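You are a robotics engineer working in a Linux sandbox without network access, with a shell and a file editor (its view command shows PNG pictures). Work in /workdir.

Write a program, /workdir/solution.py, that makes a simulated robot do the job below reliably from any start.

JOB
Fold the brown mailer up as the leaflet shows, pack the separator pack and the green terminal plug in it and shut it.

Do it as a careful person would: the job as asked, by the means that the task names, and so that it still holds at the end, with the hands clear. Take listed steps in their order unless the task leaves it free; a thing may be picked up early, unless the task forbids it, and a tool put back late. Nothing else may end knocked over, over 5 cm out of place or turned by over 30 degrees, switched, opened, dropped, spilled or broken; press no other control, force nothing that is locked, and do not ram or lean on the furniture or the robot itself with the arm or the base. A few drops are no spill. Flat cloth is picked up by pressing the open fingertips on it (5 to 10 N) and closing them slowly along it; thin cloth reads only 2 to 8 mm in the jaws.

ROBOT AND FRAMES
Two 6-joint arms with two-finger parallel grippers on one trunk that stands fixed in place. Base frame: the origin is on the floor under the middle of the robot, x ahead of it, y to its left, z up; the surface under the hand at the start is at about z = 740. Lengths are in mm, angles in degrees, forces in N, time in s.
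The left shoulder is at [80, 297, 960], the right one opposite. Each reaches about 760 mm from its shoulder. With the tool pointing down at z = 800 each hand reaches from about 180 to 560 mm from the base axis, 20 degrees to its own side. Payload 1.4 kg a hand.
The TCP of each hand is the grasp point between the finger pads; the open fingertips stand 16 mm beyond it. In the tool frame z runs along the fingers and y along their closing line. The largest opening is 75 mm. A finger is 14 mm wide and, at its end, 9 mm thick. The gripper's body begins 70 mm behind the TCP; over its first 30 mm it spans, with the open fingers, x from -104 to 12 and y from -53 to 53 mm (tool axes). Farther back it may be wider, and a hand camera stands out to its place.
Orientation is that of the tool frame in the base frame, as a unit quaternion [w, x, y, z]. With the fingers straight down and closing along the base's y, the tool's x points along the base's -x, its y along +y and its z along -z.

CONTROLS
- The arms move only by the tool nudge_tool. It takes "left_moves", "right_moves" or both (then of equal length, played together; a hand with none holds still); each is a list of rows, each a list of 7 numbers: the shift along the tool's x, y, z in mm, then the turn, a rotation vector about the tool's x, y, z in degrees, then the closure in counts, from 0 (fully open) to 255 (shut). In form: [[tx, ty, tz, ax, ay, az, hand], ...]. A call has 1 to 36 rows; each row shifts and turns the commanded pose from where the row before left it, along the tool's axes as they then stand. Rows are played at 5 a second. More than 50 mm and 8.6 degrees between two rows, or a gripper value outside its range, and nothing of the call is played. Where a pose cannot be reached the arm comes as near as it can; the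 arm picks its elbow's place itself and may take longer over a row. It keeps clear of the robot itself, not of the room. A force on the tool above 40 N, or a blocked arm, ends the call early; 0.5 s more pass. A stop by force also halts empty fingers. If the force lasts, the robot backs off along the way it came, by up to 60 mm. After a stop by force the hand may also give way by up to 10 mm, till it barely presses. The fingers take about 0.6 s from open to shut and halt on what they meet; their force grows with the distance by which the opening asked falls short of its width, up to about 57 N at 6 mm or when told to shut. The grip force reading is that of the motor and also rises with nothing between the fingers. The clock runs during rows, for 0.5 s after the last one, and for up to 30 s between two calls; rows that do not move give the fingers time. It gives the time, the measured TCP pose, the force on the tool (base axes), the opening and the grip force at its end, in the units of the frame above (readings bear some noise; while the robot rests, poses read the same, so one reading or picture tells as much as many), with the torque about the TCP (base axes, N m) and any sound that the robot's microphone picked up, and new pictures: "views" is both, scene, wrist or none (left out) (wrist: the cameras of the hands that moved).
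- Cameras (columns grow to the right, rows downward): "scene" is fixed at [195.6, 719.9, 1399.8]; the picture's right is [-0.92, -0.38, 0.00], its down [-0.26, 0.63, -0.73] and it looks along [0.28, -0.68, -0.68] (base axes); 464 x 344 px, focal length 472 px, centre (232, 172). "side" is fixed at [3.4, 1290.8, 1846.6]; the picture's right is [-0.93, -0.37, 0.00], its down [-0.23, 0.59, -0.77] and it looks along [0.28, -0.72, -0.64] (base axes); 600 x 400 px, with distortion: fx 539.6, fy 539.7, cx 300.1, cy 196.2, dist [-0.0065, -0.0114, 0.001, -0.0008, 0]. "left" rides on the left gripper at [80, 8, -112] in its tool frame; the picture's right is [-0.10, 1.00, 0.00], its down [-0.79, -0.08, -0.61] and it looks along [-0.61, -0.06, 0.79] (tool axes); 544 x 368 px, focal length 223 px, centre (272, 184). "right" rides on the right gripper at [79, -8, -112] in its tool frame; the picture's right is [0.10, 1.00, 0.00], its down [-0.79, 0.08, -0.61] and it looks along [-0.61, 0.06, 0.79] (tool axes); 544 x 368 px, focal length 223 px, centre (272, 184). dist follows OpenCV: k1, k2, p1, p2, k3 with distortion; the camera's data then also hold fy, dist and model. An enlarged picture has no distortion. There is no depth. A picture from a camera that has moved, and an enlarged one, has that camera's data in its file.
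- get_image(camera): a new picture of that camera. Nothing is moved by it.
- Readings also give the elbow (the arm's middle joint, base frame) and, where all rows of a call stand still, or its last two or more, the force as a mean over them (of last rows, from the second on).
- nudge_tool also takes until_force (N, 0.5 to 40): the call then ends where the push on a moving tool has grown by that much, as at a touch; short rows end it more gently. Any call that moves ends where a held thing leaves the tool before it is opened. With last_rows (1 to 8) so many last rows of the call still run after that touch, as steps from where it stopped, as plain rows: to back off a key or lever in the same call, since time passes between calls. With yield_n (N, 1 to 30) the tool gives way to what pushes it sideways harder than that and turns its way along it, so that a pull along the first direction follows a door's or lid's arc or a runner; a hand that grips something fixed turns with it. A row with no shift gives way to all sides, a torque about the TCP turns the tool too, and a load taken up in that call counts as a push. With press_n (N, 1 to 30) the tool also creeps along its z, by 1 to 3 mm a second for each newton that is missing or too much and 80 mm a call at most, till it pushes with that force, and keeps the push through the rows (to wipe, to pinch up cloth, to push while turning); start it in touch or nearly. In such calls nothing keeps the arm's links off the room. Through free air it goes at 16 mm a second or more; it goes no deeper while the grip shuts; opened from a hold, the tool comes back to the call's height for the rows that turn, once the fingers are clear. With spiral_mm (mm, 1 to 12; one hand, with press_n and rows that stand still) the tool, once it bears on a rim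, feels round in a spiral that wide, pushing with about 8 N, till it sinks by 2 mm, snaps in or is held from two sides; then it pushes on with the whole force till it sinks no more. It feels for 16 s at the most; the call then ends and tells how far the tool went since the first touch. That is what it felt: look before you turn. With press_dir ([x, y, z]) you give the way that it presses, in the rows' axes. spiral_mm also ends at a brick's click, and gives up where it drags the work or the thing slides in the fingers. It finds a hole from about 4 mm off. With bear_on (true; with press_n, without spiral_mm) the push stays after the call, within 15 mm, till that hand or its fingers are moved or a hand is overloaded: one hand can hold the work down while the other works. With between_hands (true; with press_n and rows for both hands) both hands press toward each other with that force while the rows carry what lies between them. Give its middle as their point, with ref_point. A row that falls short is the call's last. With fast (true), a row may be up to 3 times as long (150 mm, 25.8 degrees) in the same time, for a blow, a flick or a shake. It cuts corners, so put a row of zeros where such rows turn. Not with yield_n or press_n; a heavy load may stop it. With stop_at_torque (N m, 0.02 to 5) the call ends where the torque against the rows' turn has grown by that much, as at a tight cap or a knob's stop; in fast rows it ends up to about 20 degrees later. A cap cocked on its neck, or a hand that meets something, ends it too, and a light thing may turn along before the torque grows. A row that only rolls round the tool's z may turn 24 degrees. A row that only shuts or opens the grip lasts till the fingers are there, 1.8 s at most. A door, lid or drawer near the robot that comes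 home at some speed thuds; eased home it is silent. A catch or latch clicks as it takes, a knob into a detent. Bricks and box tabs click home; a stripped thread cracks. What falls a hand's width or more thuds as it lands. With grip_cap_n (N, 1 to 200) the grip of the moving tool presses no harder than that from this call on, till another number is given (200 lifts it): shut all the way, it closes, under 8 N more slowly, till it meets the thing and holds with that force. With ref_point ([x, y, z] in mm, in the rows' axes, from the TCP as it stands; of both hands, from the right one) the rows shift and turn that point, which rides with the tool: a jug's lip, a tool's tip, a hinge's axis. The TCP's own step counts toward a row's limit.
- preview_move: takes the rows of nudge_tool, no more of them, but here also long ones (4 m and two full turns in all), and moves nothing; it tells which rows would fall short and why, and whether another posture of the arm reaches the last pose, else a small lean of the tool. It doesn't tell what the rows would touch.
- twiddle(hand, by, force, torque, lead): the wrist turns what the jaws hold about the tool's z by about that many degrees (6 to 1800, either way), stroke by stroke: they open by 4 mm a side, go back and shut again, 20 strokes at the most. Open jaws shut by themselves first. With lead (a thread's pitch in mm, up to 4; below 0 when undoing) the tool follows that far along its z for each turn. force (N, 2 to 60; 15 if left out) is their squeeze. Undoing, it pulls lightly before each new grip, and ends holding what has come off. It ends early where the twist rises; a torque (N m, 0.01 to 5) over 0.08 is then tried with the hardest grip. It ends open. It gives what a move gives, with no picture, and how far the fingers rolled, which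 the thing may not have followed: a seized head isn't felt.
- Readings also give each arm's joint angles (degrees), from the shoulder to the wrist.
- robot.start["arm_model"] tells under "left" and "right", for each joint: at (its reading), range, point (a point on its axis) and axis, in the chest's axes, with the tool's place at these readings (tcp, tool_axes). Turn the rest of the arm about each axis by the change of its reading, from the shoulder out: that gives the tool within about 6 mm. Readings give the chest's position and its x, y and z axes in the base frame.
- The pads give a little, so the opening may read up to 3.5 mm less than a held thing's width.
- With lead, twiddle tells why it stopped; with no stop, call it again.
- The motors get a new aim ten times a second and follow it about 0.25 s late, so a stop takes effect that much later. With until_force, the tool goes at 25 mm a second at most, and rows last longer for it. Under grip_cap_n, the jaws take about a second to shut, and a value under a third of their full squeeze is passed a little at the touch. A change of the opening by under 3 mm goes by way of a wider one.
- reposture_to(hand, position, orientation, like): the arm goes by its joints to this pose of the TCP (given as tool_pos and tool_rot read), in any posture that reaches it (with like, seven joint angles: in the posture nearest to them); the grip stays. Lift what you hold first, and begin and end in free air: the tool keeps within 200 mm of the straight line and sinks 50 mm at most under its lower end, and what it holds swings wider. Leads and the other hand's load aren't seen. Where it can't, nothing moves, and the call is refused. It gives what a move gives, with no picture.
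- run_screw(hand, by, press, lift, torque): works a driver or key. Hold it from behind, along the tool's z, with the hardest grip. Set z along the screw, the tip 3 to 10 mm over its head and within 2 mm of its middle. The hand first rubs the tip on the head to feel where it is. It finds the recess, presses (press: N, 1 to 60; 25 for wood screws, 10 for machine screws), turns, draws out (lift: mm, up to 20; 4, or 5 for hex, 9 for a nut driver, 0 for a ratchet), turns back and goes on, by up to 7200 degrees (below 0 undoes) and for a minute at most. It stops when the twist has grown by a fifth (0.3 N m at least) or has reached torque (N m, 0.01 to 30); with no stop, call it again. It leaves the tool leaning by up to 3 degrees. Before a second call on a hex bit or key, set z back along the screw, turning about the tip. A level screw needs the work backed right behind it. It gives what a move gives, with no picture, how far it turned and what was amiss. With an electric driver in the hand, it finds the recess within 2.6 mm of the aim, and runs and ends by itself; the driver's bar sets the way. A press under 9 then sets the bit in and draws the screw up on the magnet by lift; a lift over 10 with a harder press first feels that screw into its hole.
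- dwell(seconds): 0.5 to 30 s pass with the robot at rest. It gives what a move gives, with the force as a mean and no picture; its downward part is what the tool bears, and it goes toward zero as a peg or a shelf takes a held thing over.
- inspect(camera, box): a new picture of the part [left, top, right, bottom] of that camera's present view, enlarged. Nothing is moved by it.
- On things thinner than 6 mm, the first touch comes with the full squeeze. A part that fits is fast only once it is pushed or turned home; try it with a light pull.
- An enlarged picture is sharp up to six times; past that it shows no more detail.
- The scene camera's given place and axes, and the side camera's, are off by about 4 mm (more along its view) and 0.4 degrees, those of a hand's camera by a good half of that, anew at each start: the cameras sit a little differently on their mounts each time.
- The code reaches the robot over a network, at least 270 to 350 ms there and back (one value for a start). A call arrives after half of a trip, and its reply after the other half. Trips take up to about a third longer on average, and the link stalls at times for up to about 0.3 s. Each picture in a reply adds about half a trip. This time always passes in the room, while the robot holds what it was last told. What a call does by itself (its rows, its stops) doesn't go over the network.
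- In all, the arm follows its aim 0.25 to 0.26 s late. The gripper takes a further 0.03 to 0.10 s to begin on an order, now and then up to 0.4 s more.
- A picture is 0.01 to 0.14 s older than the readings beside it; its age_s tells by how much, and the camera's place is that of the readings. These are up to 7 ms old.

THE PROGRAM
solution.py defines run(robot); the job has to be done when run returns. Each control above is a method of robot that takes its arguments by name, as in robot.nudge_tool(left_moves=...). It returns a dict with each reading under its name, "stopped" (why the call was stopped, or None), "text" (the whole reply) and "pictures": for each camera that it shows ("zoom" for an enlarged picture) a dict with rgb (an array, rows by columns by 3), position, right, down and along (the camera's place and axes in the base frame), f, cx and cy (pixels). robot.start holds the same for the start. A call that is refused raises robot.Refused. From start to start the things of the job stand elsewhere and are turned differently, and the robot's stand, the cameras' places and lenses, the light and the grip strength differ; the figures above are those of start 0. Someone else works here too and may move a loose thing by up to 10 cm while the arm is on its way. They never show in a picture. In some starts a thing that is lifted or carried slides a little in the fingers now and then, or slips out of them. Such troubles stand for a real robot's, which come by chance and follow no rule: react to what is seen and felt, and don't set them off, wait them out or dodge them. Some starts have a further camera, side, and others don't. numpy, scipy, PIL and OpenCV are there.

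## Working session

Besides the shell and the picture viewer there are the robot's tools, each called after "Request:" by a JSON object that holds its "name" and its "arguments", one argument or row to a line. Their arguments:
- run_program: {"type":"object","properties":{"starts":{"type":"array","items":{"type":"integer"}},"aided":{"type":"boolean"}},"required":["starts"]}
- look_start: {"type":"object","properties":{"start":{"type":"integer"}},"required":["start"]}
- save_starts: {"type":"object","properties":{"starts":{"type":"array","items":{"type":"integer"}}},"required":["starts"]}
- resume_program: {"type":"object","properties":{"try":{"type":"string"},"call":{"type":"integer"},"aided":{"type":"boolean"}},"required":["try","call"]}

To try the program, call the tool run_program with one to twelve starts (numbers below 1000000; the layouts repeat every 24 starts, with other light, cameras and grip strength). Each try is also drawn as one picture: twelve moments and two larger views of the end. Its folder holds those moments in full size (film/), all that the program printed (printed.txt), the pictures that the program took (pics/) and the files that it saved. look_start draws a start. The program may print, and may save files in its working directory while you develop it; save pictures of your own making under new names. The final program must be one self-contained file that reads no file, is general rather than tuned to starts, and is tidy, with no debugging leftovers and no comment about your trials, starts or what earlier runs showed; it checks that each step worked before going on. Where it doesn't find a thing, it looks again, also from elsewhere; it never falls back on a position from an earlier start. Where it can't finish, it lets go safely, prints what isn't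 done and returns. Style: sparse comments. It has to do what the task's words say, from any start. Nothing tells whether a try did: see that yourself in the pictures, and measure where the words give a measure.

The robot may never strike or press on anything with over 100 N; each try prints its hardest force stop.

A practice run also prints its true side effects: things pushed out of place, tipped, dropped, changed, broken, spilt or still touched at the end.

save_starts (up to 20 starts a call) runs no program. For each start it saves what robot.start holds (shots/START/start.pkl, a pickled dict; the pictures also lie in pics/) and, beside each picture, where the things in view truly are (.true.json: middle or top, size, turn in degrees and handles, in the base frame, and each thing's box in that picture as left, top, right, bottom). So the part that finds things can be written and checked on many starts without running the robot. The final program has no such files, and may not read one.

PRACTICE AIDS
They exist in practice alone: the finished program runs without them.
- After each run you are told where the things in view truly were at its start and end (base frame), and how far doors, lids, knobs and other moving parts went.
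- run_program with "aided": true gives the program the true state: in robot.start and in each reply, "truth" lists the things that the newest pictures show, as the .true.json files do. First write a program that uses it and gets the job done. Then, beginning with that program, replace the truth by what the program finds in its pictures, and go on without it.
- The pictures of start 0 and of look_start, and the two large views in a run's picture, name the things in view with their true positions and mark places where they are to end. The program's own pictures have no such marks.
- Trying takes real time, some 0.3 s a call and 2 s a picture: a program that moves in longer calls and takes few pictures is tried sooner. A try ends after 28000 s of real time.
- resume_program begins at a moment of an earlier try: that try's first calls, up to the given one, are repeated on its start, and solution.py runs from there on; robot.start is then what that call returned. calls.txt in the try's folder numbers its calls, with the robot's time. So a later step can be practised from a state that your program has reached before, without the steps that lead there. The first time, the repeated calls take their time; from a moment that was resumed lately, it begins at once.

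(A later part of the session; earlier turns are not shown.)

```bash
cd /workdir && cmp final_d.py solution.py && echo same && wc -l solution.py src/*.py && sed -n 1,260p src/e_job.py
```

```text
same
  1715 solution.py
   413 src/a_base.py
    47 src/b_box.py
   310 src/c_vision.py
    77 src/c_wpush.py
    63 src/c_xitems.py
    70 src/d_skills.py
   775 src/e_job.py
  3470 total

# ---------------------------------------------------------------- the job

SURVEY = ((190, 0, 130, 270, 10, None), (140, 60, 80, 270, 30, None), (140, -10, 70, 270, 25, 0), (125, 20, 70, 240, 0, None),
          (130, 0, 70, 305, 0, None), (155, 30, 140, 0, 0, None), (130, -60, 80, 0, 25, None), (155, 60, 90, 22, 10, 0),
          (200, 110, 120, 315, 30, None))
VANTAGES = ((240, 20, 200, 270, 5), (330, 110, 200, 270, 10), (280, 70, 190, 350, 5), (300, 70, 190, 195, 5), (165, 20, 200, 300, 20))
FLAT_SPOT = WORLD.sub(312, 0, -90)
TURN_SPOT = WORLD.sub(314, -5, -118)
PASS_SPOT = WORLD.sub(347, -15, -135)
CREASE_SPOT = WORLD.sub(388, -25, -135)
BEND_SPOT = WORLD.sub(355, 35, -45)
PACK_SPOT = WORLD.sub(395, 0, -90)
TUCK_SPOT = WORLD.sub(475, -80, -38)
WORK_SPOT = WORLD.sub(425, 0, -90)
EAR_SPOT = (21, 22)
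SIDE_LIFT = ((0, 22, 0, 35, 20), (0, 40, 0, 35, 20), (10, 40, 0, 35, 20), (22, 40, 0, 35, 20), (35, 40, 0, 30, 20),
             (50, 40, 0, 25, 20), (65, 42, 10, 25, 20), (80, 45, 35, 25, 20), (90, 50, 54, 25, 18), (90, 65, 54, 25, 16))
SIDE_CATCH = ((100, 112, 70, 35), (108, 100, 70, 35), (108, 68, 70, 35), (78, 75, 70, 35), (63, 84, 70, 35), (48, 89, 70, 35),
              (30, 90, 70, 35), (40, 78, 54, 28))
LOOSE_SIDES = (*product(range(36, 70, 3), (26,), (68, 76, 84)), *product((0, 5, 10), (0,), range(10, 100, 3)))
LOCKING_GRIPS = ((10, -4, 16, 5), (7, -3, 20, 6), (10, -4, 23, 10), (13, -7, 23, 7), (7, -5, 23, 13), (10, -6, 23, 2), (7, -1, 23, 9),
                 (13, -8, 23, 12))
NONE = np.zeros(3)


class Job:
    def __init__(self, robot):
        self.robot, self.arms = robot, Arms(robot)
        self.box, self.angles, self.places = None, {}, {}

    def views(self, *hands):
        return [View(self.robot.get_image(camera=h)["pictures"][h], self.arms[h]) for h in hands]

    def overview(self):
        return self.views(*HANDS) + [View(self.robot.get_image(camera="scene")["pictures"]["scene"])]

    def look(self, *hands, scan={}, free=(), least=35):
        """Updates the mailer's pose; hinges in scan are sought over a range of angles, free ones near their last."""
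        views = self.views(*hands)
        fit = fit_mailer(views, self.box, self.angles, scan, free)
        if fit.bare > 0.13 or fit.share < 0.53 or fit.count < 2 * least:
            again = fit_mailer(views, seek(self.overview(), self.box, self.angles), self.angles, scan, free)
            self.note("DOUBT", fit[:3], again[:3])
            fit = max(fit, again, key=lambda f: f.count * (1 - f.bare))
        if fit.bare > 0.33 or fit.count < least:
            raise Trouble("the mailer does not look as it should")
        self.box, self.angles = fit.box, fit.angles
        return fit

    def survey(self):
        """Finds the blank and the items, and learns the arms' errors from many views of the blank."""
        pictures = self.robot.start["pictures"]
        views = [View(pictures["scene"])] + [View(pictures[h], self.arms[h]) for h in HANDS]
        for _ in range(3):
            stand = WORLD.sub(350, np.clip(find_blank(views).origin[1], -60, 80), -90)
            views = []
            for x, y, z, *attitude in SURVEY:
                self.arms.move({h: [Aim(stand.side(h)(x, y, z), stand.side(h).tool(*attitude), OPEN)] for h in HANDS},
                               step=35, turn=7, swing=True, wait=2)
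                views += self.views(*HANDS)
            self.box, seen = calibrate(self.arms, views, find_blank(views))
            self.note("survey", seen)
            if min(seen.values()) >= 7:
                break
        if min(seen.values()) < 4:
            raise Trouble("the blank was not seen clearly")
        self.places = {item: find_item(views, item, most=4) for item in ITEMS}

    def locate(self, item):
        """Where an item lies; if that is not known, it is sought from one place after another."""
        for x, y, z, *attitude in 2 * VANTAGES:
            if self.places[item]:
                return self.places[item]
            self.arms.move({h: [Aim(FLAT_SPOT.side(h)(x, y, z), FLAT_SPOT.side(h).tool(*attitude), OPEN)] for h in HANDS},
                           step=35, swing=True, wait=2)
            self.places[item] = find_item(self.overview(), item, most=5)
        raise Trouble(f"the {item.name} is nowhere to be seen")

    def pick(self, item):
        """Grips an item, looking again on the way down; gives the hand, and whether its grip suits packing."""
        arms = self.arms
        for _ in range(8):
            hand = "left" if self.locate(item).origin[1] > 0 else "right"
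            R, square = plan_grasp(arms[hand], item, self.places[item])
            self.aside(OTHER[hand], out=300)
            for height, most in ((100, 35), (36, 12)):
                before = self.places[item]
                arms.go(hand, Aim(before(0, 0, height), R, OPEN), step=35, swing=height > 50, wait=2, grip_cap_n=200)
                place = self.places[item] = find_item(self.views(hand), item, most=4)
                self.note(item.name, place and (before.local(place.origin), azimuth(place.R[:, 0] @ before.R)))
                turn = place and wrap(2 * azimuth(place.R[:, 0] @ before.R)) / 2
                if not place or np.linalg.norm(place.origin - before.origin) > most or abs(turn) > 8:
                    break
                R = rz(turn) @ R
            else:
                with suppress(Stopped):
                    arms.go(hand, Aim(place(0, 0, 28), R), wait=1)
                    arms.settle(hand)
                    arms.go(hand, Aim(place(0, 0, GRASP_HEIGHT)), step=8, wait=1)
                    arms.settle(hand, tries=2)
                    arms.go(hand, Aim(grip=SHUT), wait=9, grip_cap_n=30)
                    self.note("gripped", arms[hand].width, place.local(arms[hand].pose()[0]))
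                    if arms[hand].width > 14:
                        return hand, square
                arms.go(hand, Aim(grip=OPEN), wait=2, grip_cap_n=200)
            if height < 50:
                self.rise(hand)
        raise Trouble(f"the {item.name} could not be picked up")

    def put_down(self, hand, p):
        arms = self.arms
        arms.go(hand, Aim(p + 18 * UP), wait=1)
        arms.settle(hand, tries=2)
        arms.go(hand, Aim(p), step=6, wait=2)
        arms.go(hand, Aim(grip=gap(arms[hand].width + 12)), wait=2, grip_cap_n=200)
        arms.go(hand, Aim(p + 15 * UP), Aim(p + 85 * UP))

    def set_aside(self, item, hand):
        """Carries a held item, just over the table, to where it is out of the way and easy to grip."""
        arm, side = self.arms[hand], -SIDE[hand]
        at, heading = planar(self.box)
        spot = WORLD.sub(390, side * np.clip((side * (at + heading * BLANK_HULL).imag).max() + 90, 390, 480))
        self.arms.go(hand, Aim(arm.aim.p + 16 * UP), Aim(spot(0, 0, GRASP_HEIGHT + 18), rz(180 - azimuth(arm.aim.R[:, 0])) @ arm.aim.R))
        self.put_down(hand, spot(0, 0, GRASP_HEIGHT))
        self.arms.go(hand, Aim(grip=OPEN), wait=2)
        self.places[item] = find_item(self.views(hand), item, most=4)

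    def put_in(self, item, hand):
        arms, side = self.arms, self.box.side(hand)
        arms.go(hand, Aim(arms[hand].aim.p + 16 * UP), Aim(side(220, -25, 30), self.box.tool(270, PACKING_LEAN)), wait=2)
        self.look(hand, free=["back wall", "lid"])
        arms.go(hand, Aim(self.box.side(hand)(170, -25, 92)), Aim(self.box(item.spot, -15, 92)), Aim(self.box(item.spot, 0, 85)), wait=1)
        arms.settle(hand, tries=2)
        self.put_down(hand, self.box(item.spot, 0, GRASP_HEIGHT + CARD))
        arms.go(hand, Aim(self.box(item.spot, -45, 200), self.box.tool(270, 15), OPEN), wait=2)
        self.look(hand, free=["back wall", "lid"])
        self.places[item] = find_item(self.views(hand), item, CARD, 4)
        arms.go(hand, Aim(side(200, -45, 200)))

    def shift(self, item, packing=False):
        """Takes an item into the mailer or aside; one that slips on the way is looked for anew."""
        hand, square = self.pick(item)
        try:
            (self.put_in if packing and square else self.set_aside)(item, hand)
        except Stopped:
            self.release(hand)
            self.places[item] = find_item(self.views(hand), item, most=4)

    def is_clear(self, item):
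        place = self.locate(item).origin
        at, heading = planar(self.box)
        near = np.abs(at + heading * BLANK_HULL - complex(*place[:2])).min()
        return abs(place[1]) > 340 and near > 70 and abs(self.box.local(place)[0]) > 200

    def is_packed(self, item):
        place = self.locate(item)
        x, y, _ = self.box.local(place.origin + corners(item.length, item.width) @ place.R.T).T
        self.note(item.name, x.min().round(), x.max().round(), y.min().round(), y.max().round())
        return np.abs(x).max() < HALF_WIDTH and np.abs(y).max() < HALF_DEPTH + 10

    def clear_table(self):
        for item in ITEMS:
            for _ in range(4):
                if self.is_clear(item):
                    break
                self.shift(item)
                if abs(self.locate(item).origin[1]) > 360:
                    break

    def pack(self):
        for item in ITEMS:
            for _ in range(6):
                self.shift(item, packing=True)
                if self.is_packed(item):
                    break
            else:
                raise Trouble(f"the {item.name} is not in the mailer")

    def release(self, hand):
        """Opens a hand a little and draws it back the way its fingers point."""
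        arm = self.arms[hand]
        p, R = arm.pose()
        self.arms.go(hand, Aim(p, R, gap(arm.width + 14)), wait=3, grip_cap_n=200, slippery=True, checks=0)
        self.arms.go(hand, Aim(p - 50 * R[:, 2] + 40 * UP), wait=2)

    def aside(self, *hands, out=200):
        sides = {h: FLAT_SPOT.side(h) for h in hands}
        self.arms.move({h: [Aim(s(out, 10, 125), s.tool(310, 20))] for h, s in sides.items()}, step=35, swing=True)

    def find_flat(self, *hands):
        """Follows the flat blank with these hands' cameras, else with both, else from further back."""
        for cameras in (hands, HANDS):
            box, _, count, share = track(self.views(*cameras), self.box, self.angles, reaches=(30, 20, 12, 6, 4, 3), spread=40)
            if count >= 60 and share >= 0.7:
                self.box = box
                return
        self.aside(*HANDS)
        views = self.views(*HANDS)
        self.box = track(views, find_blank(views), self.angles, reaches=(14, 8, 5, 3))[0]

    def shove(self, hand, shove):
        """One stroke of a fingertip against the blank's edge; none if the blank has moved meanwhile."""
        arms, start, path = self.arms, shove.place + 11 * shove.out, shove.shifts + shove.turns * shove.place
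        first, last = (np.linalg.norm((self.box(p.real, p.imag, 0) - FOOT[hand])[:2]) for p in (start, path[-1]))

        def at(place, z, force=NONE):
            p = self.box(place.real, place.imag, z)
            return Aim(p, reaching(hand, p, -15 if last > first + 5 else 0), SHUT, force)

        def tip():
            return complex(*self.box.local(arms[hand].pose()[0])[:2])
        arms.go(hand, at(start, 70), step=35, swing=True, wait=2)
        before = self.box
        self.find_flat(hand)
        if np.linalg.norm(self.box.origin - before.origin) > 20:
            return
        if arms[hand].aim.p[2] > TABLE + 80:
            raise Trouble("the blank is not seen from where the stroke begins")
        arms.go(hand, at(start, 8), wait=1)
        arms.settle(hand, tries=1)
        arms.go(hand, at(start, 5), at(start, 2), *[at(p, -1, -1.5 * UP) for p in (start, *path)], step=10, wait=2)
        lag = path[-1] - tip()
        if 3 < abs(lag) < 30:
            arms.go(hand, at(path[-1] + 0.9 * lag, 0, -UP), step=8, wait=2)
        self.note(hand[0], np.round(shove.place), np.round(path[-1]), round(last - first), self.box.local(arms[hand].pose()[0]), arms[hand].force @ self.box.R)
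        back = tip() + 4 * shove.out * shove.turns[-1]
        arms.go(hand, at(back, 8), at(back, 110), wait=2)
        self.box = self.box.sub(shove.shifts[-1].real, shove.shifts[-1].imag, np.degrees(np.angle(shove.turns[-1])))

    def slide(self):
        """Pushes the blank to where both hands can work on it."""
        used, failed = None, []
        for _ in range(24):
            off = FLAT_SPOT.local(self.box.origin)
            if abs(off[0]) < 14 and -12 < off[1] < 6 and abs(azimuth(self.box.R[:, 0] @ FLAT_SPOT.R)) < 4:
                return self.aside(*HANDS)
            shove, hand = plan_shove(self.box, FLAT_SPOT, [planar(p)[0] for p in self.places.values() if p], failed)
            if hand != used:
                self.aside(OTHER[hand], out=400)
            try:
                self.shove(hand, shove)
                used, failed = hand, []
            except Trouble as trouble:
                self.note(trouble)
                failed.append(shove.place)
                self.rise(hand)
                self.aside(hand)
            self.find_flat(hand)
        raise Trouble("the blank could not be slid into place")

    def pry(self, hand, name, along, lean, enough):
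        """Pinches a flat flap's edge and rocks the hand until the crease keeps the edge off the table."""
        arms = self.arms
        for attempt in range(14):
            def over(*args, **options):
                return astride(*hinge_of(self.box, hand, name, along + (0, 5, -5)[attempt % 3]), 270, lean, *args, **options)
            arms.go(hand, over(z=40), swing=not attempt, wait=2, grip_cap_n=200)
            self.look(hand, scan={name: (0, 55)})
            if self.angles[name] > enough:
```

```bash
cd /workdir && cat drv5.py && cat drv.py && ls && cat tools/build.py
```

```text
exec(open('/workdir/dev.py').read())
class Sab(Dev):
    def put_in(s,item,hand):
        if not (s.sab and item is ITEMS[s.sab[0]]): return Dev.put_in(s,item,hand)
        (_,x,z),s.sab=s.sab,None
        arms,side=s.arms,s.box.side(hand)
        arms.go(hand,Aim(arms[hand].aim.p+16*UP),Aim(side(220,-25,30),s.box.tool(270,PACKING_LEAN)),wait=2)
        s.look(hand,free=["back wall","lid"]); side=s.box.side(hand)
        arms.go(hand,*([Aim(side(170,-25,92))] if x<170 else []),Aim(side(x,-20,z)),wait=1)
        arms.go(hand,Aim(grip=gap(arms[hand].width+14)),wait=2,grip_cap_n=200)
        arms.go(hand,Aim(grip=SHUT),wait=3,grip_cap_n=30)
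        s.robot.get_image(camera='scene'); s.note('DROPPED',item.name,x,z)
        raise Stopped('the held thing left the tool')
def run(robot):
    J=Sab(Logging(robot)); J.robot.last=robot.start
    m=truth(robot.start)['brown mailer']['centre']
    J.sab={403:(0,195,60),434:(0,130,92),353:(0,95,92),442:(0,70,92),440:(0,35,90),
           408:(1,195,60),430:(1,115,92),404:(1,90,92),311:(1,72,92),349:(1,45,90)}.get(round(m[0]))
    print(J.sab)
    guard(J,*(ALL if J.sab[1]<100 else ALL[:8]))
exec(open('/workdir/dev.py').read())
def run(robot):
    J=devjob(robot); guard(J,*ALL)
__pycache__
cal22.pkl
cal22_left.pkl
cal22_right.pkl
crowd.py
dev.py
drv.py
drv2.py
drv3.py
drv4.py
drv5.py
exp_roll.py
final.py
final_a.py
final_b.py
final_c.py
final_d.py
hand.py
lib.py
pics
probe.py
runs
seqs.pkl
shots
solution.py
src
src_074
src_080
src_082
src_085
src_088
src_090
src_092
start0
steps.py
tools
view
import glob,re,ast
s=''.join(open(f).read() for f in sorted(glob.glob('/workdir/src/*.py')))
s=s.replace('''
    def note(self, *a):
        pass
''','')
s=''.join(l for l in s.splitlines(True) if not l.strip().startswith('self.note('))
s=re.sub(r'except (\w+) as (\w+):\n((?:(?!\n\n).)*?\n\n)',lambda m:m[0],s,flags=re.S)
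tree=ast.parse(s); lines=s.splitlines(True)
for h in ast.walk(tree):
    if isinstance(h,ast.ExceptHandler) and h.name and not any(isinstance(n,ast.Name) and n.id==h.name for n in ast.walk(h)):
        lines[h.lineno-1]=lines[h.lineno-1].replace(f' as {h.name}:',':')
s=''.join(lines); compile(s,'solution.py','exec'); open('/workdir/final.py','w').write(s); print(len(lines),'lines')
```

```bash
cd /workdir && sed -n 260,775p src/e_job.py
```

```text
            if self.angles[name] > enough:
                return
            rocked, share, length = -1.5, (0.5, 0.4, 0.6)[attempt % 3], hinge_of(self.box, hand, name)[1]
            try:
                arms.go(hand, over(z=15), over(z=9), over(z=5), step=15, wait=1)
                arms.settle(hand, tries=1)
                arms.go(hand, over(press=20, share=share), wait=1)
                arms.go(hand, over(70, grip=gap(length - 12), press=20, share=share), wait=4, grip_cap_n=13)
                width = arms[hand].width
                if width > length:
                    rocked = 30
                    arms.go(hand, *[over(width - 0.07 * a, a, grip=gap(length - 12), press=18) for a in between(0, rocked, 6)])
                self.note(width)
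            except Stopped as e:
                self.note(e)
                rocked = min(rocked, 15)
            arms.go(hand, *[over(75, rocked, press=6)] * 2, over(75, rocked, z=25), grip_cap_n=200)
        raise Trouble(f"the {name} could not be lifted")

    def hold(self, hand, out, along, attitude, width=60, press=15, flat=False):
        """Pins the card with the fingertips; a flat blank is checked first and, if it has moved, slid back."""
        for _ in range(4):
            before, side = self.box, self.box.side(hand)
            self.arms.go(hand, Aim(side(out, along, 90 if flat else 65), side.tool(*attitude), gap(width)), swing=True, wait=2 * flat)
            if flat:
                self.find_flat(hand)
            if np.linalg.norm(self.box.origin - before.origin) < 15 and abs(azimuth(self.box.R[:, 0] @ before.R)) < 6:
                break
            self.slide()
        side = self.box.side(hand)
        self.arms.go(hand, *[Aim(side(out, along, z)) for z in (18, 11, 6)], Aim(side(out, along, 3), force=-press * UP), wait=1)

    def rise(self, hand, height=70):
        self.arms.go(hand, Aim(self.arms[hand].aim.p + 5 * UP), Aim(self.arms[hand].aim.p + height * UP))

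    def crease(self, hand, name, along, angle):
        """Bends a pried side flap with one fingertip."""
        arms = self.arms
        for _ in range(3):
            hinge, length = hinge_of(self.box, hand, name, along)
            arms.go(hand, Aim(hinge(length + 14, 0, 80), hinge.tool(270, 30, 0), SHUT),
                    *[Aim(hinge(length + 14, 0, z)) for z in (16, 5)], wait=1)
            arms.go(hand, *sweep(hinge, length, 10, 10), step=8, wait=1)
            arms.go(hand, *sweep(hinge, length, 10, angle), wait=4)
            back = sweep(hinge, length, angle - 4, 0.55 * angle, 0)
            arms.go(hand, *back, Aim(back[-1].p + 35 * hinge.R[:, 0]), Aim(hinge(length, 10, 100), hinge.tool(270, 15, 0), OPEN), wait=1)
            self.look(hand, scan={name: (0, 120)})
            if self.angles[name] > 80:
                return
            if self.angles[name] < 13:
                self.pry(hand, name, 80, 22, 13)
        raise Trouble(f"the {name} could not be creased")

    def grip_back_ear(self, hand, slant, spot):
        def on(out):
            wall = self.angles.get("back wall", 0)
            return on_back_ear(self.box, hand, wall, slant - out / 5, spot, out, min(self.angles[hand + " back ear"], 90))
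        self.arms.go(hand, on(85)._replace(grip=gap(36)), swing=True, wait=2)
        self.look(hand, free=[hand + " back ear", "back wall"])
        self.arms.go(hand, on(25), on(0), step=15, wait=1)
        self.arms.settle(hand)
        self.arms.go(hand, Aim(grip=SHUT), wait=3)

    def tip_back(self):
        """Creases the back wall by an ear and lays it flat again, which lifts the base and the front wall."""
        arms = self.arms

        def on(wall, slant=33, box=None):
            return on_back_ear(box or blend(PASS_SPOT, CREASE_SPOT, wall / 90), "right", wall, slant, EAR_SPOT)
        self.grip_back_ear("right", 3, EAR_SPOT)
        legs = (self.box, TURN_SPOT), (TURN_SPOT, PASS_SPOT)
        arms.go("right", *[on(0, 3, blend(a, b, t)) for a, b in legs for t in np.linspace(0, 1, 6)], wait=1)
        arms.go("right", Aim(grip=gap(16)), Aim(), on(0), wait=1)
        arms.settle("right")
        arms.go("right", Aim(grip=SHUT), wait=3)
        self.note("regripped")
        arms.go("right", *[on(a)._replace(force=-3 * UP) for a in between(0, 90, 6)], wait=1)
        self.note("stroke")
        arms.dwell(20)
        arms.go("right", *map(on, between(84, 0, 6)), Aim(force=NONE), wait=1)
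        self.box, self.angles["back wall"] = PASS_SPOT, 47
        self.note("tipped")

    def raise_front(self):
        arms, start, tilt = self.arms, self.box, self.angles["back wall"]
        up = tipped(start, tilt)
        arms.go("left", on_front_wall(up, 0, 75)._replace(grip=gap(65)), swing=True, wait=1)
        self.note("before")
        arms.go("left", on_front_wall(up, 0), step=15, wait=1)
        arms.go("left", Aim(grip=SHUT), wait=3)
        self.note("gripped")
        arms.go("right", Aim(grip=gap(36)), wait=1)
        arms.go("right", on_back_ear(start, "right", 0, 10, EAR_SPOT, 90))
        self.aside("right", out=260)
        arms.go("left", *[on_front_wall(tipped(blend(start, BEND_SPOT, t / 2), tilt * (1 - t)), 90 * t) for t in np.linspace(0, 1, 10)],
                *[on_front_wall(blend(start, BEND_SPOT, t), 90) for t in np.linspace(0.5, 1, 6)], wait=1)
        arms.go("left", Aim(force=-6 * UP), wait=2)
        self.angles["front wall"] = 90
        self.box = BEND_SPOT.sub(0, BEND_SPOT.local(arms["left"].pose()[0])[1] + HALF_DEPTH + 1)
        self.watch("right")
        self.look("right", free=["back wall", "front wall"])
        spot = self.box.local(arms["left"].pose()[0])[::2]
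        self.note("upright", spot)
        arms.go("left", *[on_front_wall(self.box, a, 0, spot)._replace(force=-3 * UP) for a in between(90, 148, 6)], wait=1)
        self.note("over")
        arms.dwell(30)
        arms.dwell(10)
        arms.go("left", *[on_front_wall(self.box, a, 0, spot) for a in between(140, 90, 6)], Aim(force=-12 * UP), wait=1)
        self.look("right", scan={"back wall": (15, 55)}, free=["front wall"])

    def watch(self, hand):
        side = self.box.side(hand)
        self.arms.go(hand, Aim(side(205, -65, 130), side.tool(295, 28), OPEN), step=35, swing=True, wait=2)

    def turn_front_ear(self, hand, camera, leans, toward):
        """Sweeps an ear in with a fingertip; the hand leans from the first angle to the second on the way."""
        arms, side, name = self.arms, self.box.side(hand), hand + " front ear"
        corner = side.sub(83.4, -HALF_DEPTH - 35 * cos(self.angles["front wall"]))

        def behind(a, z=32, off=6):
            return Aim(corner(39 * cos(a) + off * sin(a), 39 * sin(a) - off * cos(a), z),
                       side.tool(camera, np.interp(a, (0, 90), leans), toward), SHUT)
        for attempt in range(3):
            arms.go(hand, behind(0, 70, 18), swing=True)
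            arms.go(hand, behind(0, off=18), wait=1)
            arms.go(hand, *map(behind, between(0, 155 + 7 * attempt)), wait=8 + 60 * attempt)
            self.note("over")
            arms.go(hand, *map(behind, between(150, 105)), behind(100, 50), behind(80, 68), behind(30, 80, 25),
                    Aim(side(205, -65, 120), side.tool(295, 28)), Aim(grip=OPEN), wait=2)
            self.look(hand, scan={name: (0, 120)}, free=["front wall"])
            if self.angles[name] > 77:
                return
        raise Trouble(f"the {name} did not stay turned in")

    def raise_back(self):
        arms, spot = self.arms, (22, 24)
        self.hold("right", 122, 0, (255, 38, 345), 0, 6)
        arms.go("left", Aim(force=NONE), Aim(grip=gap(24)), wait=1)
        arms.go("left", on_front_wall(self.box, 90, 90))
        self.look("left", scan={"back wall": (15, 55)}, free=["front wall"])
        self.grip_back_ear("left", 48, spot)
        self.rise("right")
        self.aside("right", out=260)
        start, wall = self.box, self.angles["back wall"]
        arms.go("left", *[on_back_ear(blend(start, WORK_SPOT, t), "left", wall + (86 - wall) * t, 48, spot)
                          for t in np.linspace(0, 1, 12)], wait=1)
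        arms.go("left", on_back_ear(WORK_SPOT, "left", 88, 48, spot, ear=88)._replace(force=-12 * UP), wait=1)
        self.box = WORK_SPOT
        self.angles.update({"back wall": 88, "left back ear": 88})
        self.watch("right")
        self.look("right", scan={"right inner wall": (10, 75)},
                  free=["back wall", "lid", "right back ear", "front wall", "right front ear"])

    def roll_side(self, hand, give=0):
        """Lifts the side with one finger, rolls the inner wall down between both, and presses the tabs home with the palm."""
        arms = self.arms

        def finger(x, z, width, tilt, lean=45, back=0):
            side = self.box.side(hand)
            p = side(x, lean - 17 + back, z) + side.R @ ry(tilt)[:, 0] * width / 2
            return Aim(p, side.tool(270, lean, first=ry(tilt)), gap(width))

        def pushing(outer, inner, width, tilt, depth):
            x, _, z = round_hinge(58.2, outer + inner, 6, depth)
            return finger(HALF_WIDTH + 65 * cos(outer) + x, max(65 * sin(outer) + z, 7), width, tilt)
        for _ in range(3):
            arms.heard, extra = "", max(self.angles[hand + " inner wall"] - 25, 0)
            if self.angles.get(hand + " outer wall", 0) < 20:
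                arms.go(hand, finger(225, 80, 0, 35), swing=True)
                arms.go(hand, finger(225, 18, 0, 35), finger(225, 7, 0, 35), wait=1)
                lift = [pushing(outer, min(inner + 1.3 * extra, 88), *hold, depth + extra / 4) for outer, inner, *hold, depth in SIDE_LIFT]
            else:
                arms.go(hand, self.straddle(hand, 95), swing=True)
                lift = [finger(*stage) for stage in SIDE_CATCH]
            arms.go(hand, *lift, step=10, slippery=True)
            self.note("up")
            arms.go(hand, pushing(90, 90, 52, 22, 14), finger(44, 48, 44, 14, 50), finger(47, 37, 41, 6, 55), finger(48, 33, 40, 3, 57),
                    step=10, wait=1, slippery=True)
            self.note("over")
            arms.settle(hand, tries=2)
            arms.go(hand, finger(59.5, 30, 30, 0, 57), finger(72.5, 27, 18, -3, 57), finger(80, 24, 10, -4, 57, 4 + give),
                    step=8, wait=3, slippery=True)
            self.note("narrow")
            for width, tilt, force, back in LOCKING_GRIPS:
                high, low = (finger(78 - tilt / 2, z, width, tilt, 57, back + give) for z in (19, 11))
                stroke = [low._replace(force=-8 * UP)] * 5 + [low._replace(force=-force * UP)] * 7 + [high]
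                arms.go(hand, *[aim._replace(at=low.R @ [0, 0, -88]) for aim in stroke], step=4, wait=2, slippery=True)
                self.note("pressed", width, force)
                if arms.heard.count("click") > 1:
                    break
            arms.go(hand, finger(80, 20, 13, -4, 57, 4), finger(72, 32, 24, -2, 55), step=8, wait=2, slippery=True)
            self.angles.update({f"{hand} {name}": 90 for name in ("outer wall", "wall top", "inner wall", "front ear", "back ear")})
            if "click" in arms.heard:
                return
            self.look_at_side(hand)
        raise Trouble(f"the tabs of the {hand} wall did not click home")

    def look_at_side(self, hand):
        """Lets go of a side that is not locked and sees how far it springs back."""
        names = [f"{hand} {name}" for name in ("outer wall", "wall top", "inner wall")]
        self.leave_side(hand)
        self.watch(hand)
        views = self.views(hand)
        box = track(views, self.box, self.angles, unsure=names, reaches=(14, 8, 5))[0]
        states = [{**self.angles, **dict(zip(names, state))} for state in LOOSE_SIDES]
        self.angles = max(states, key=lambda angles: evidence(views, Shape(box, angles), names[0]))
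        self.look(hand, free=["back wall"])

    def straddle(self, hand, z):
        side = self.box.side(hand)
        return Aim(side(83.3, 20, z), side.tool(270, 45), gap(24))

    def clamp_side(self, hand):
        self.arms.go(hand, self.straddle(hand, 30), wait=1)
        self.arms.go(hand, Aim(grip=SHUT), wait=3)
        self.arms.go(hand, Aim(force=-13 * UP), wait=1)

    def leave_back_ear(self):
        self.arms.go("left", Aim(force=NONE), Aim(grip=gap(24)), wait=1)
        self.arms.go("left", on_back_ear(self.box, "left", 88, 40, (22, 24), 85))
        self.watch("left")
        self.look("left", scan={"left inner wall": (10, 75)}, free=["back wall", "lid", "left back ear", "front wall"])

    def carry(self, hand, goal):
        """Slides the mailer to a spot with the hand that holds it."""
        start, aim = self.box, self.arms[hand].aim
        spot = np.r_[start.local(self.arms[hand].pose()[0])[:2], aim.p[2] - TABLE]
        frames = [blend(start, goal, t) for t in np.linspace(0, 1, 8)[1:]]
        self.arms.go(hand, *[Aim(f(*spot), f.R @ start.R.T @ aim.R, force=-2 * UP) for f in frames], wait=1)
        self.arms.settle(hand)
        self.box = goal

    def leave_side(self, hand):
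        self.arms.go(hand, Aim(force=NONE), Aim(grip=gap(24)), wait=1, slippery=True)
        self.arms.go(hand, self.straddle(hand, 95))

    def clamp_lid(self, hand):
        """Pinches the lid from above, across the tuck's crease."""
        arms = self.arms
        arms.go(hand, on_lid(self.box, hand, self.angles, spot=(108, 236))._replace(grip=gap(50)), swing=True, wait=2)
        self.look(*HANDS, free=["back wall", "lid", "tuck flap"])
        arms.go(hand, *[on_lid(self.box, hand, self.angles, spot=spot) for spot in ((100, 236), (60, 226), (40, 203))], step=15, wait=1)
        arms.settle(hand)
        arms.go(hand, Aim(grip=SHUT), wait=3)
        arms.go(hand, Aim(force=-5 * UP), wait=1)
        self.note("clamped")

    def leave_lid(self, hand):
        self.arms.go(hand, Aim(grip=gap(40)), wait=2)
        self.arms.go(hand, *[on_lid(self.box, hand, self.angles, spot=spot) for spot in ((60, 228), (108, 238))])

    def fold_wing(self, hand):
        arms, side, name = self.arms, self.box.side(hand), hand + " lid wing"

        def behind(a, up=0, off=6):
            t = min(a / 100, 1)
            wing = unfold(side, {**self.angles, "right lid wing": a})["right lid wing"]
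            return Aim(wing(77.8 + 39, 178 + up, -off), side.tool(270, 22 + 20 * t, 345 - 60 * t), SHUT)
        for attempt in range(3):
            start = max(self.angles.get(name, 0) - 15, 0)
            arms.go(hand, behind(start, 50, 20), swing=True)
            arms.go(hand, behind(start, off=20), wait=1)
            arms.go(hand, *map(behind, between(start, 174 + 5 * attempt)), wait=1)
            arms.insist(hand, 6)
            arms.dwell(5 + 10 * attempt)
            self.note("over")
            arms.go(hand, *map(behind, between(165, 70)), behind(60, off=20), wait=1)
            self.watch_lid(hand)
            self.look(hand, scan={name: (0, 120)}, free=["lid"])
            if self.angles[name] > 87:
                return
        raise Trouble(f"the {name} did not stay folded")

    def watch_lid(self, hand):
        side = self.box.side(hand)
        self.arms.go(hand, Aim(side(170, -50, 190), side.tool(300, 45), OPEN), step=35, swing=True, wait=2)

    def watch_front(self):
        self.arms.go("right", Aim(self.box(90, -185, 165), self.box.tool(295, 45), OPEN), step=35, swing=True, wait=2)

    def clamp_corner(self):
        """The right hand clamps its wall near the front, so that the mailer can neither slide nor tip."""
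        arms = self.arms
        arms.go("right", Aim(self.box(83.3, -60, 110), self.box.tool(270, 50), gap(36)), Aim(self.box(83.3, -17, 84)), wait=1)
        arms.settle("right", tries=2)
        arms.go("right", Aim(self.box(83.3, -17, 44)), step=8, wait=2)
        arms.go("right", Aim(grip=SHUT), wait=3)
        arms.go("right", Aim(force=-8 * UP), wait=1)
        self.note("corner", self.box.local(arms["right"].pose()[0]))

    def turn_tuck(self):
        """Creases the tuck by turning it in the fingers, then draws the lid half down by it."""
        arms = self.arms

        def on(lid, tuck, press=0, out=0):
            return on_lid(self.box, "left", posed(self.angles, lid, tuck), out, "tuck flap", (30, 242))._replace(force=-press * UP)
        seen, lid = (self.lid_tilt(), self.angles["tuck flap"]), -4
        arms.go("left", on(*seen, out=70)._replace(grip=gap(44)), on(*seen, out=25), wait=1)
        arms.go("left", on(*seen), on(lid, 0)._replace(grip=gap(30)), step=12, wait=1)
        self.clamp_corner()
        arms.settle("left")
        arms.go("left", Aim(grip=SHUT), wait=3)
        most = next((a for a in range(102, 70, -3) if arms.reaches("left", on(lid, a + 1, 4))), 70)
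        arms.go("left", *[on(lid, a, 3) for a in between(0, most, 6)], wait=1)
        arms.dwell(15)
        self.note("turned", most)
        arms.go("left", *[on(lid, a, 3) for a in between(most, 55, 6)], wait=1)
        self.release("right")
        self.watch_front()
        self.note("unclamped")
        most = next((a for a in range(56, 35, -3) if arms.reaches("left", on(a + 1, 40, 2))), 35)
        arms.go("left", *[on(a, 55 - 15 * a / most, np.clip(4 - a / 10, 1, 3)) for a in between(lid, most, 5)], wait=1)
        arms.dwell(15)
        self.note("lowered", most)
        arms.go("left", on(most - 12, 47), on(25, 53), Aim(), Aim(grip=gap(44)), step=12, wait=2)
        arms.go("left", on(25, 53, out=75))
        self.angles = posed(self.angles, 25, 53)
        self.note("free")
        arms.go("left", Aim(self.box(-140, -50, 215)))

    def bend_tuck(self):
        self.carry("left", TUCK_SPOT)
        self.leave_lid("left")
        self.watch_front()
        self.look(*HANDS, free=["back wall", "lid", "tuck flap"])
        for _ in range(3):
            self.turn_tuck()
            self.look_at_lid()
            if self.angles["tuck flap"] > 33:
                return
        raise Trouble("the tuck did not stay folded")

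    def lid_tilt(self):
        return self.angles["lid"] + self.angles["back wall"] - 90

    def tuck_tip(self):
        return self.box.local(unfold(self.box, self.angles)["tuck flap"](0, 272, 0))

    def look_at_lid(self):
        self.arms.go("left", Aim(self.box(-130, 0, 225), self.box.tool(180, 40), OPEN), swing=True, wait=2)
        self.watch_front()
        fit = self.look(*HANDS, scan={"lid": (0, 100), "tuck flap": (0, 100)}, free=["back wall"], least=160)
        if self.lid_tilt() > 80:
            # The edges of a lid that is nearly shut are easily mixed up with the walls'.
            self.angles = posed({**self.angles, "back wall": 86}, 90, 85)
            if self.look(*HANDS, free=["back wall", "lid"]).share < fit.share:
                self.box, self.angles = fit.box, fit.angles

    def steer(self, lid, tuck):
        """Moves the fingertip on the tuck by as much as the seen angles are off the wanted ones."""
        arms, wanted = self.arms, posed(self.angles, lid, tuck)
        shift = on_tuck(self.box, wanted).p - on_tuck(self.box, self.angles).p
        arms.go("right", Aim(arms["right"].pose()[0] + shift, force=None), step=5, wait=1)
        for hand in HANDS:
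            arms.insist(hand)
        self.angles = wanted
        self.look("right", scan={name: (wanted[name] - 15, wanted[name] + 15) for name in ("lid", "tuck flap")})
        self.note(lid, tuck, self.tuck_tip(), arms["left"].aim.force @ self.box.R, arms["right"].aim.force @ self.box.R)

    def tuck_in(self, pressing):
        """One fingertip backs the mailer; the other bends the tuck and steers it in behind the front wall."""
        arms = self.arms
        arms.go("left", Aim(self.box(-70, 100, 150), self.box.tool(180, 42, 150), SHUT), Aim(self.box(4, 82, 50)), wait=1)
        arms.go("left", Aim(self.box(4, 58, 48)), step=6, wait=1)
        arms.settle("left")
        self.look(*HANDS, free=["back wall", "lid", "tuck flap"])
        arms.go("right", on_tuck(self.box, self.angles, 35), on_tuck(self.box, self.angles, 5), wait=1)
        arms.settle("right")
        arms.go("right", on_tuck(self.box, self.angles), wait=1)
        lid = max(self.lid_tilt() + 2, 44)
        self.steer(lid, self.angles["tuck flap"] + 10)
        self.steer(lid, 88)
        for _ in range(4):
            self.steer(lid + 2, 110)
            if self.tuck_tip()[1] > -47:
                self.steer(62, 109)
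                self.steer(72, 101)
                if pressing:
                    return self.press_home()
                break
        arms.move({"right": [on_tuck(self.box, self.angles, 12), Aim(self.box(0, -80, 120))], "left": [Aim(force=NONE)]}, step=6, wait=2)
        arms.go("left", Aim(self.box(-10, 85, 60)), Aim(self.box(-90, 90, 170)))

    def press_home(self):
        """While one fingertip holds the tuck through the notch, the other comes round and presses the lid down."""
        arms = self.arms
        arms.move({"right": [Aim(arms["right"].pose()[0], force=self.box.R @ [0, 2, -6])], "left": [Aim(force=NONE)]}, wait=2)
        self.note("held")
        arms.go("left", Aim(self.box(0, 78, 54)), Aim(self.box(-12, 72, 125), self.box.tool(180, 42, 135)),
                Aim(self.box(-25, 15, 112)), wait=1)
        self.look("right", scan={"lid": (45, 95)})
        self.note("round")
        if self.lid_tilt() > 66:
            arms.go("left", Aim(self.box(-25, 15, 80)), Aim(self.box(-25, 15, 69), force=-3 * UP), step=6, wait=2)
            self.note("pressed")
        arms.go("right", Aim(force=NONE), Aim(self.box(0, -75, 70)), Aim(self.box(0, -100, 110)), step=8, wait=2)
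        self.note("right off")
        arms.go("left", Aim(force=NONE), Aim(self.box(-25, 15, 80)), Aim(self.box(-90, 30, 190)))

    def press_flush(self, inset):
        """Presses the lid with one fingertip till the other lands on the side wall's top."""
        arms, x = self.arms, 74 - inset
        arms.go("right", Aim(self.box(x, -25, 135), self.box.tool(270, 30), gap(10)), Aim(self.box(x, -25, 95)), wait=1)
        arms.settle("right", tries=2)
        arms.go("right", Aim(self.box(x, -25, 62), force=-6 * UP), step=5, wait=3)
        self.note("flush", self.box.local(arms["right"].pose()[0]))
        self.rise("right", 45)

    def square_up(self):
        """Presses the front and back walls in against their springing."""
        arms, box = self.arms, self.box

        def pinch(out, force=0):
            return {"left": [Aim(box(16, 56 + out, 53), force=box.R @ [0, -force, 0])],
                    "right": [Aim(box(16, -56 - out, 40), force=box.R @ [0, force, 0])]}
        arms.move({"left": [Aim(box(-70, 100, 150), box.tool(180, 42, 150), SHUT), Aim(box(16, 82, 53))],
                   "right": [Aim(box(40, -95, 110), box.tool(270, 42), SHUT), Aim(box(16, -80, 40))]}, wait=1)
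        arms.move(pinch(6), step=6, wait=1)
        for force in (3, 6, 9):
            arms.move(pinch(0, force), step=3, wait=2)
            self.note("squeezed", force)
        arms.dwell(20)
        self.note("dwelt")
        arms.move(pinch(6), step=6)
        arms.move(pinch(28), step=6, wait=1)
        self.note("squared")
        arms.move({"left": [Aim(box(-10, 88, 70)), Aim(box(-90, 90, 170))], "right": [Aim(box(30, -120, 130))]})

    def shut(self):
        presses = 0
        for attempt in range(12):
            tucked = self.lid_tilt() > 66
            if tucked:
                self.press_flush(2 * presses)
                self.square_up()
                presses += 1
            else:
                self.tuck_in(pressing=attempt % 3 < 2)
            self.look_at_lid()
            if tucked and self.lid_tilt() > 88:
                return
        raise Trouble("the lid would not stay shut")

    def lay_out(self):
        self.aside(*HANDS)
        self.find_flat(*HANDS)
        self.slide()

    def lift_flaps(self):
        for hand in HANDS:
            self.hold(OTHER[hand], 125, 0, (0, 30), flat=True)
            self.pry(hand, hand + " inner wall", 5, -15, 17)
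            self.pry(hand, hand + " back ear", 80, 22, 13)
            self.rise(OTHER[hand])
            self.aside(*HANDS)

    def crease_back_ears(self):
        for hand in HANDS[::-1]:
            self.hold(OTHER[hand], 48, 5, (0, 20))
            self.crease(hand, hand + " back ear", 84, 178)
            self.rise(OTHER[hand])
            self.aside(*HANDS)

    def raise_walls(self):
        self.tip_back()
        self.raise_front()
        self.turn_front_ear("right", 255, (42, 56), 347)
        self.raise_back()

    def lock_sides(self):
        self.roll_side("right", give=3)
        self.clamp_side("right")
        self.leave_back_ear()
        self.turn_front_ear("left", 270, (22, 22), 275)
        self.roll_side("left")
        self.leave_side("left")
        self.watch_lid("left")
        self.look("left", free=["back wall", "lid"])
        self.carry("right", PACK_SPOT)
        self.leave_side("right")
        self.watch_lid("right")
        self.look(*HANDS, free=["back wall", "lid"])

    def fold_wings(self):
        for hand in HANDS:
            self.watch_lid(hand)
        self.clamp_lid("right")
        self.fold_wing("left")
        self.leave_lid("right")
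        self.watch_lid("right")
        self.clamp_lid("left")
        self.fold_wing("right")

    def note(self, *a):
        pass


STAGES = ((Job.survey, "find the mailer"), (Job.clear_table, "make room"), (Job.lay_out, "lay the blank out"),
          (Job.lift_flaps, "lift the flaps' edges"), (Job.crease_back_ears, "crease the back ears"),
          (Job.raise_walls, "raise the front and back walls"), (Job.lock_sides, "roll and lock the sides"),
          (Job.pack, "pack the separator pack and the plug"), (Job.fold_wings, "fold the wings"),
          (Job.bend_tuck, "fold the tuck"), (Job.shut, "shut the lid"))


def run(robot):
    job = Job(robot)
    for i, (stage, _) in enumerate(STAGES):
        try:
            stage(job)
        except (Trouble, robot.Refused, ValueError) as trouble:
            for hand in 2 * HANDS:
                with suppress(Trouble, robot.Refused):
                    job.release(hand)
            print(f"Stopped because {trouble}. Not done:", "; ".join(name for _, name in STAGES[i:]))
            return
    print("The mailer is folded, packed and shut.")
```

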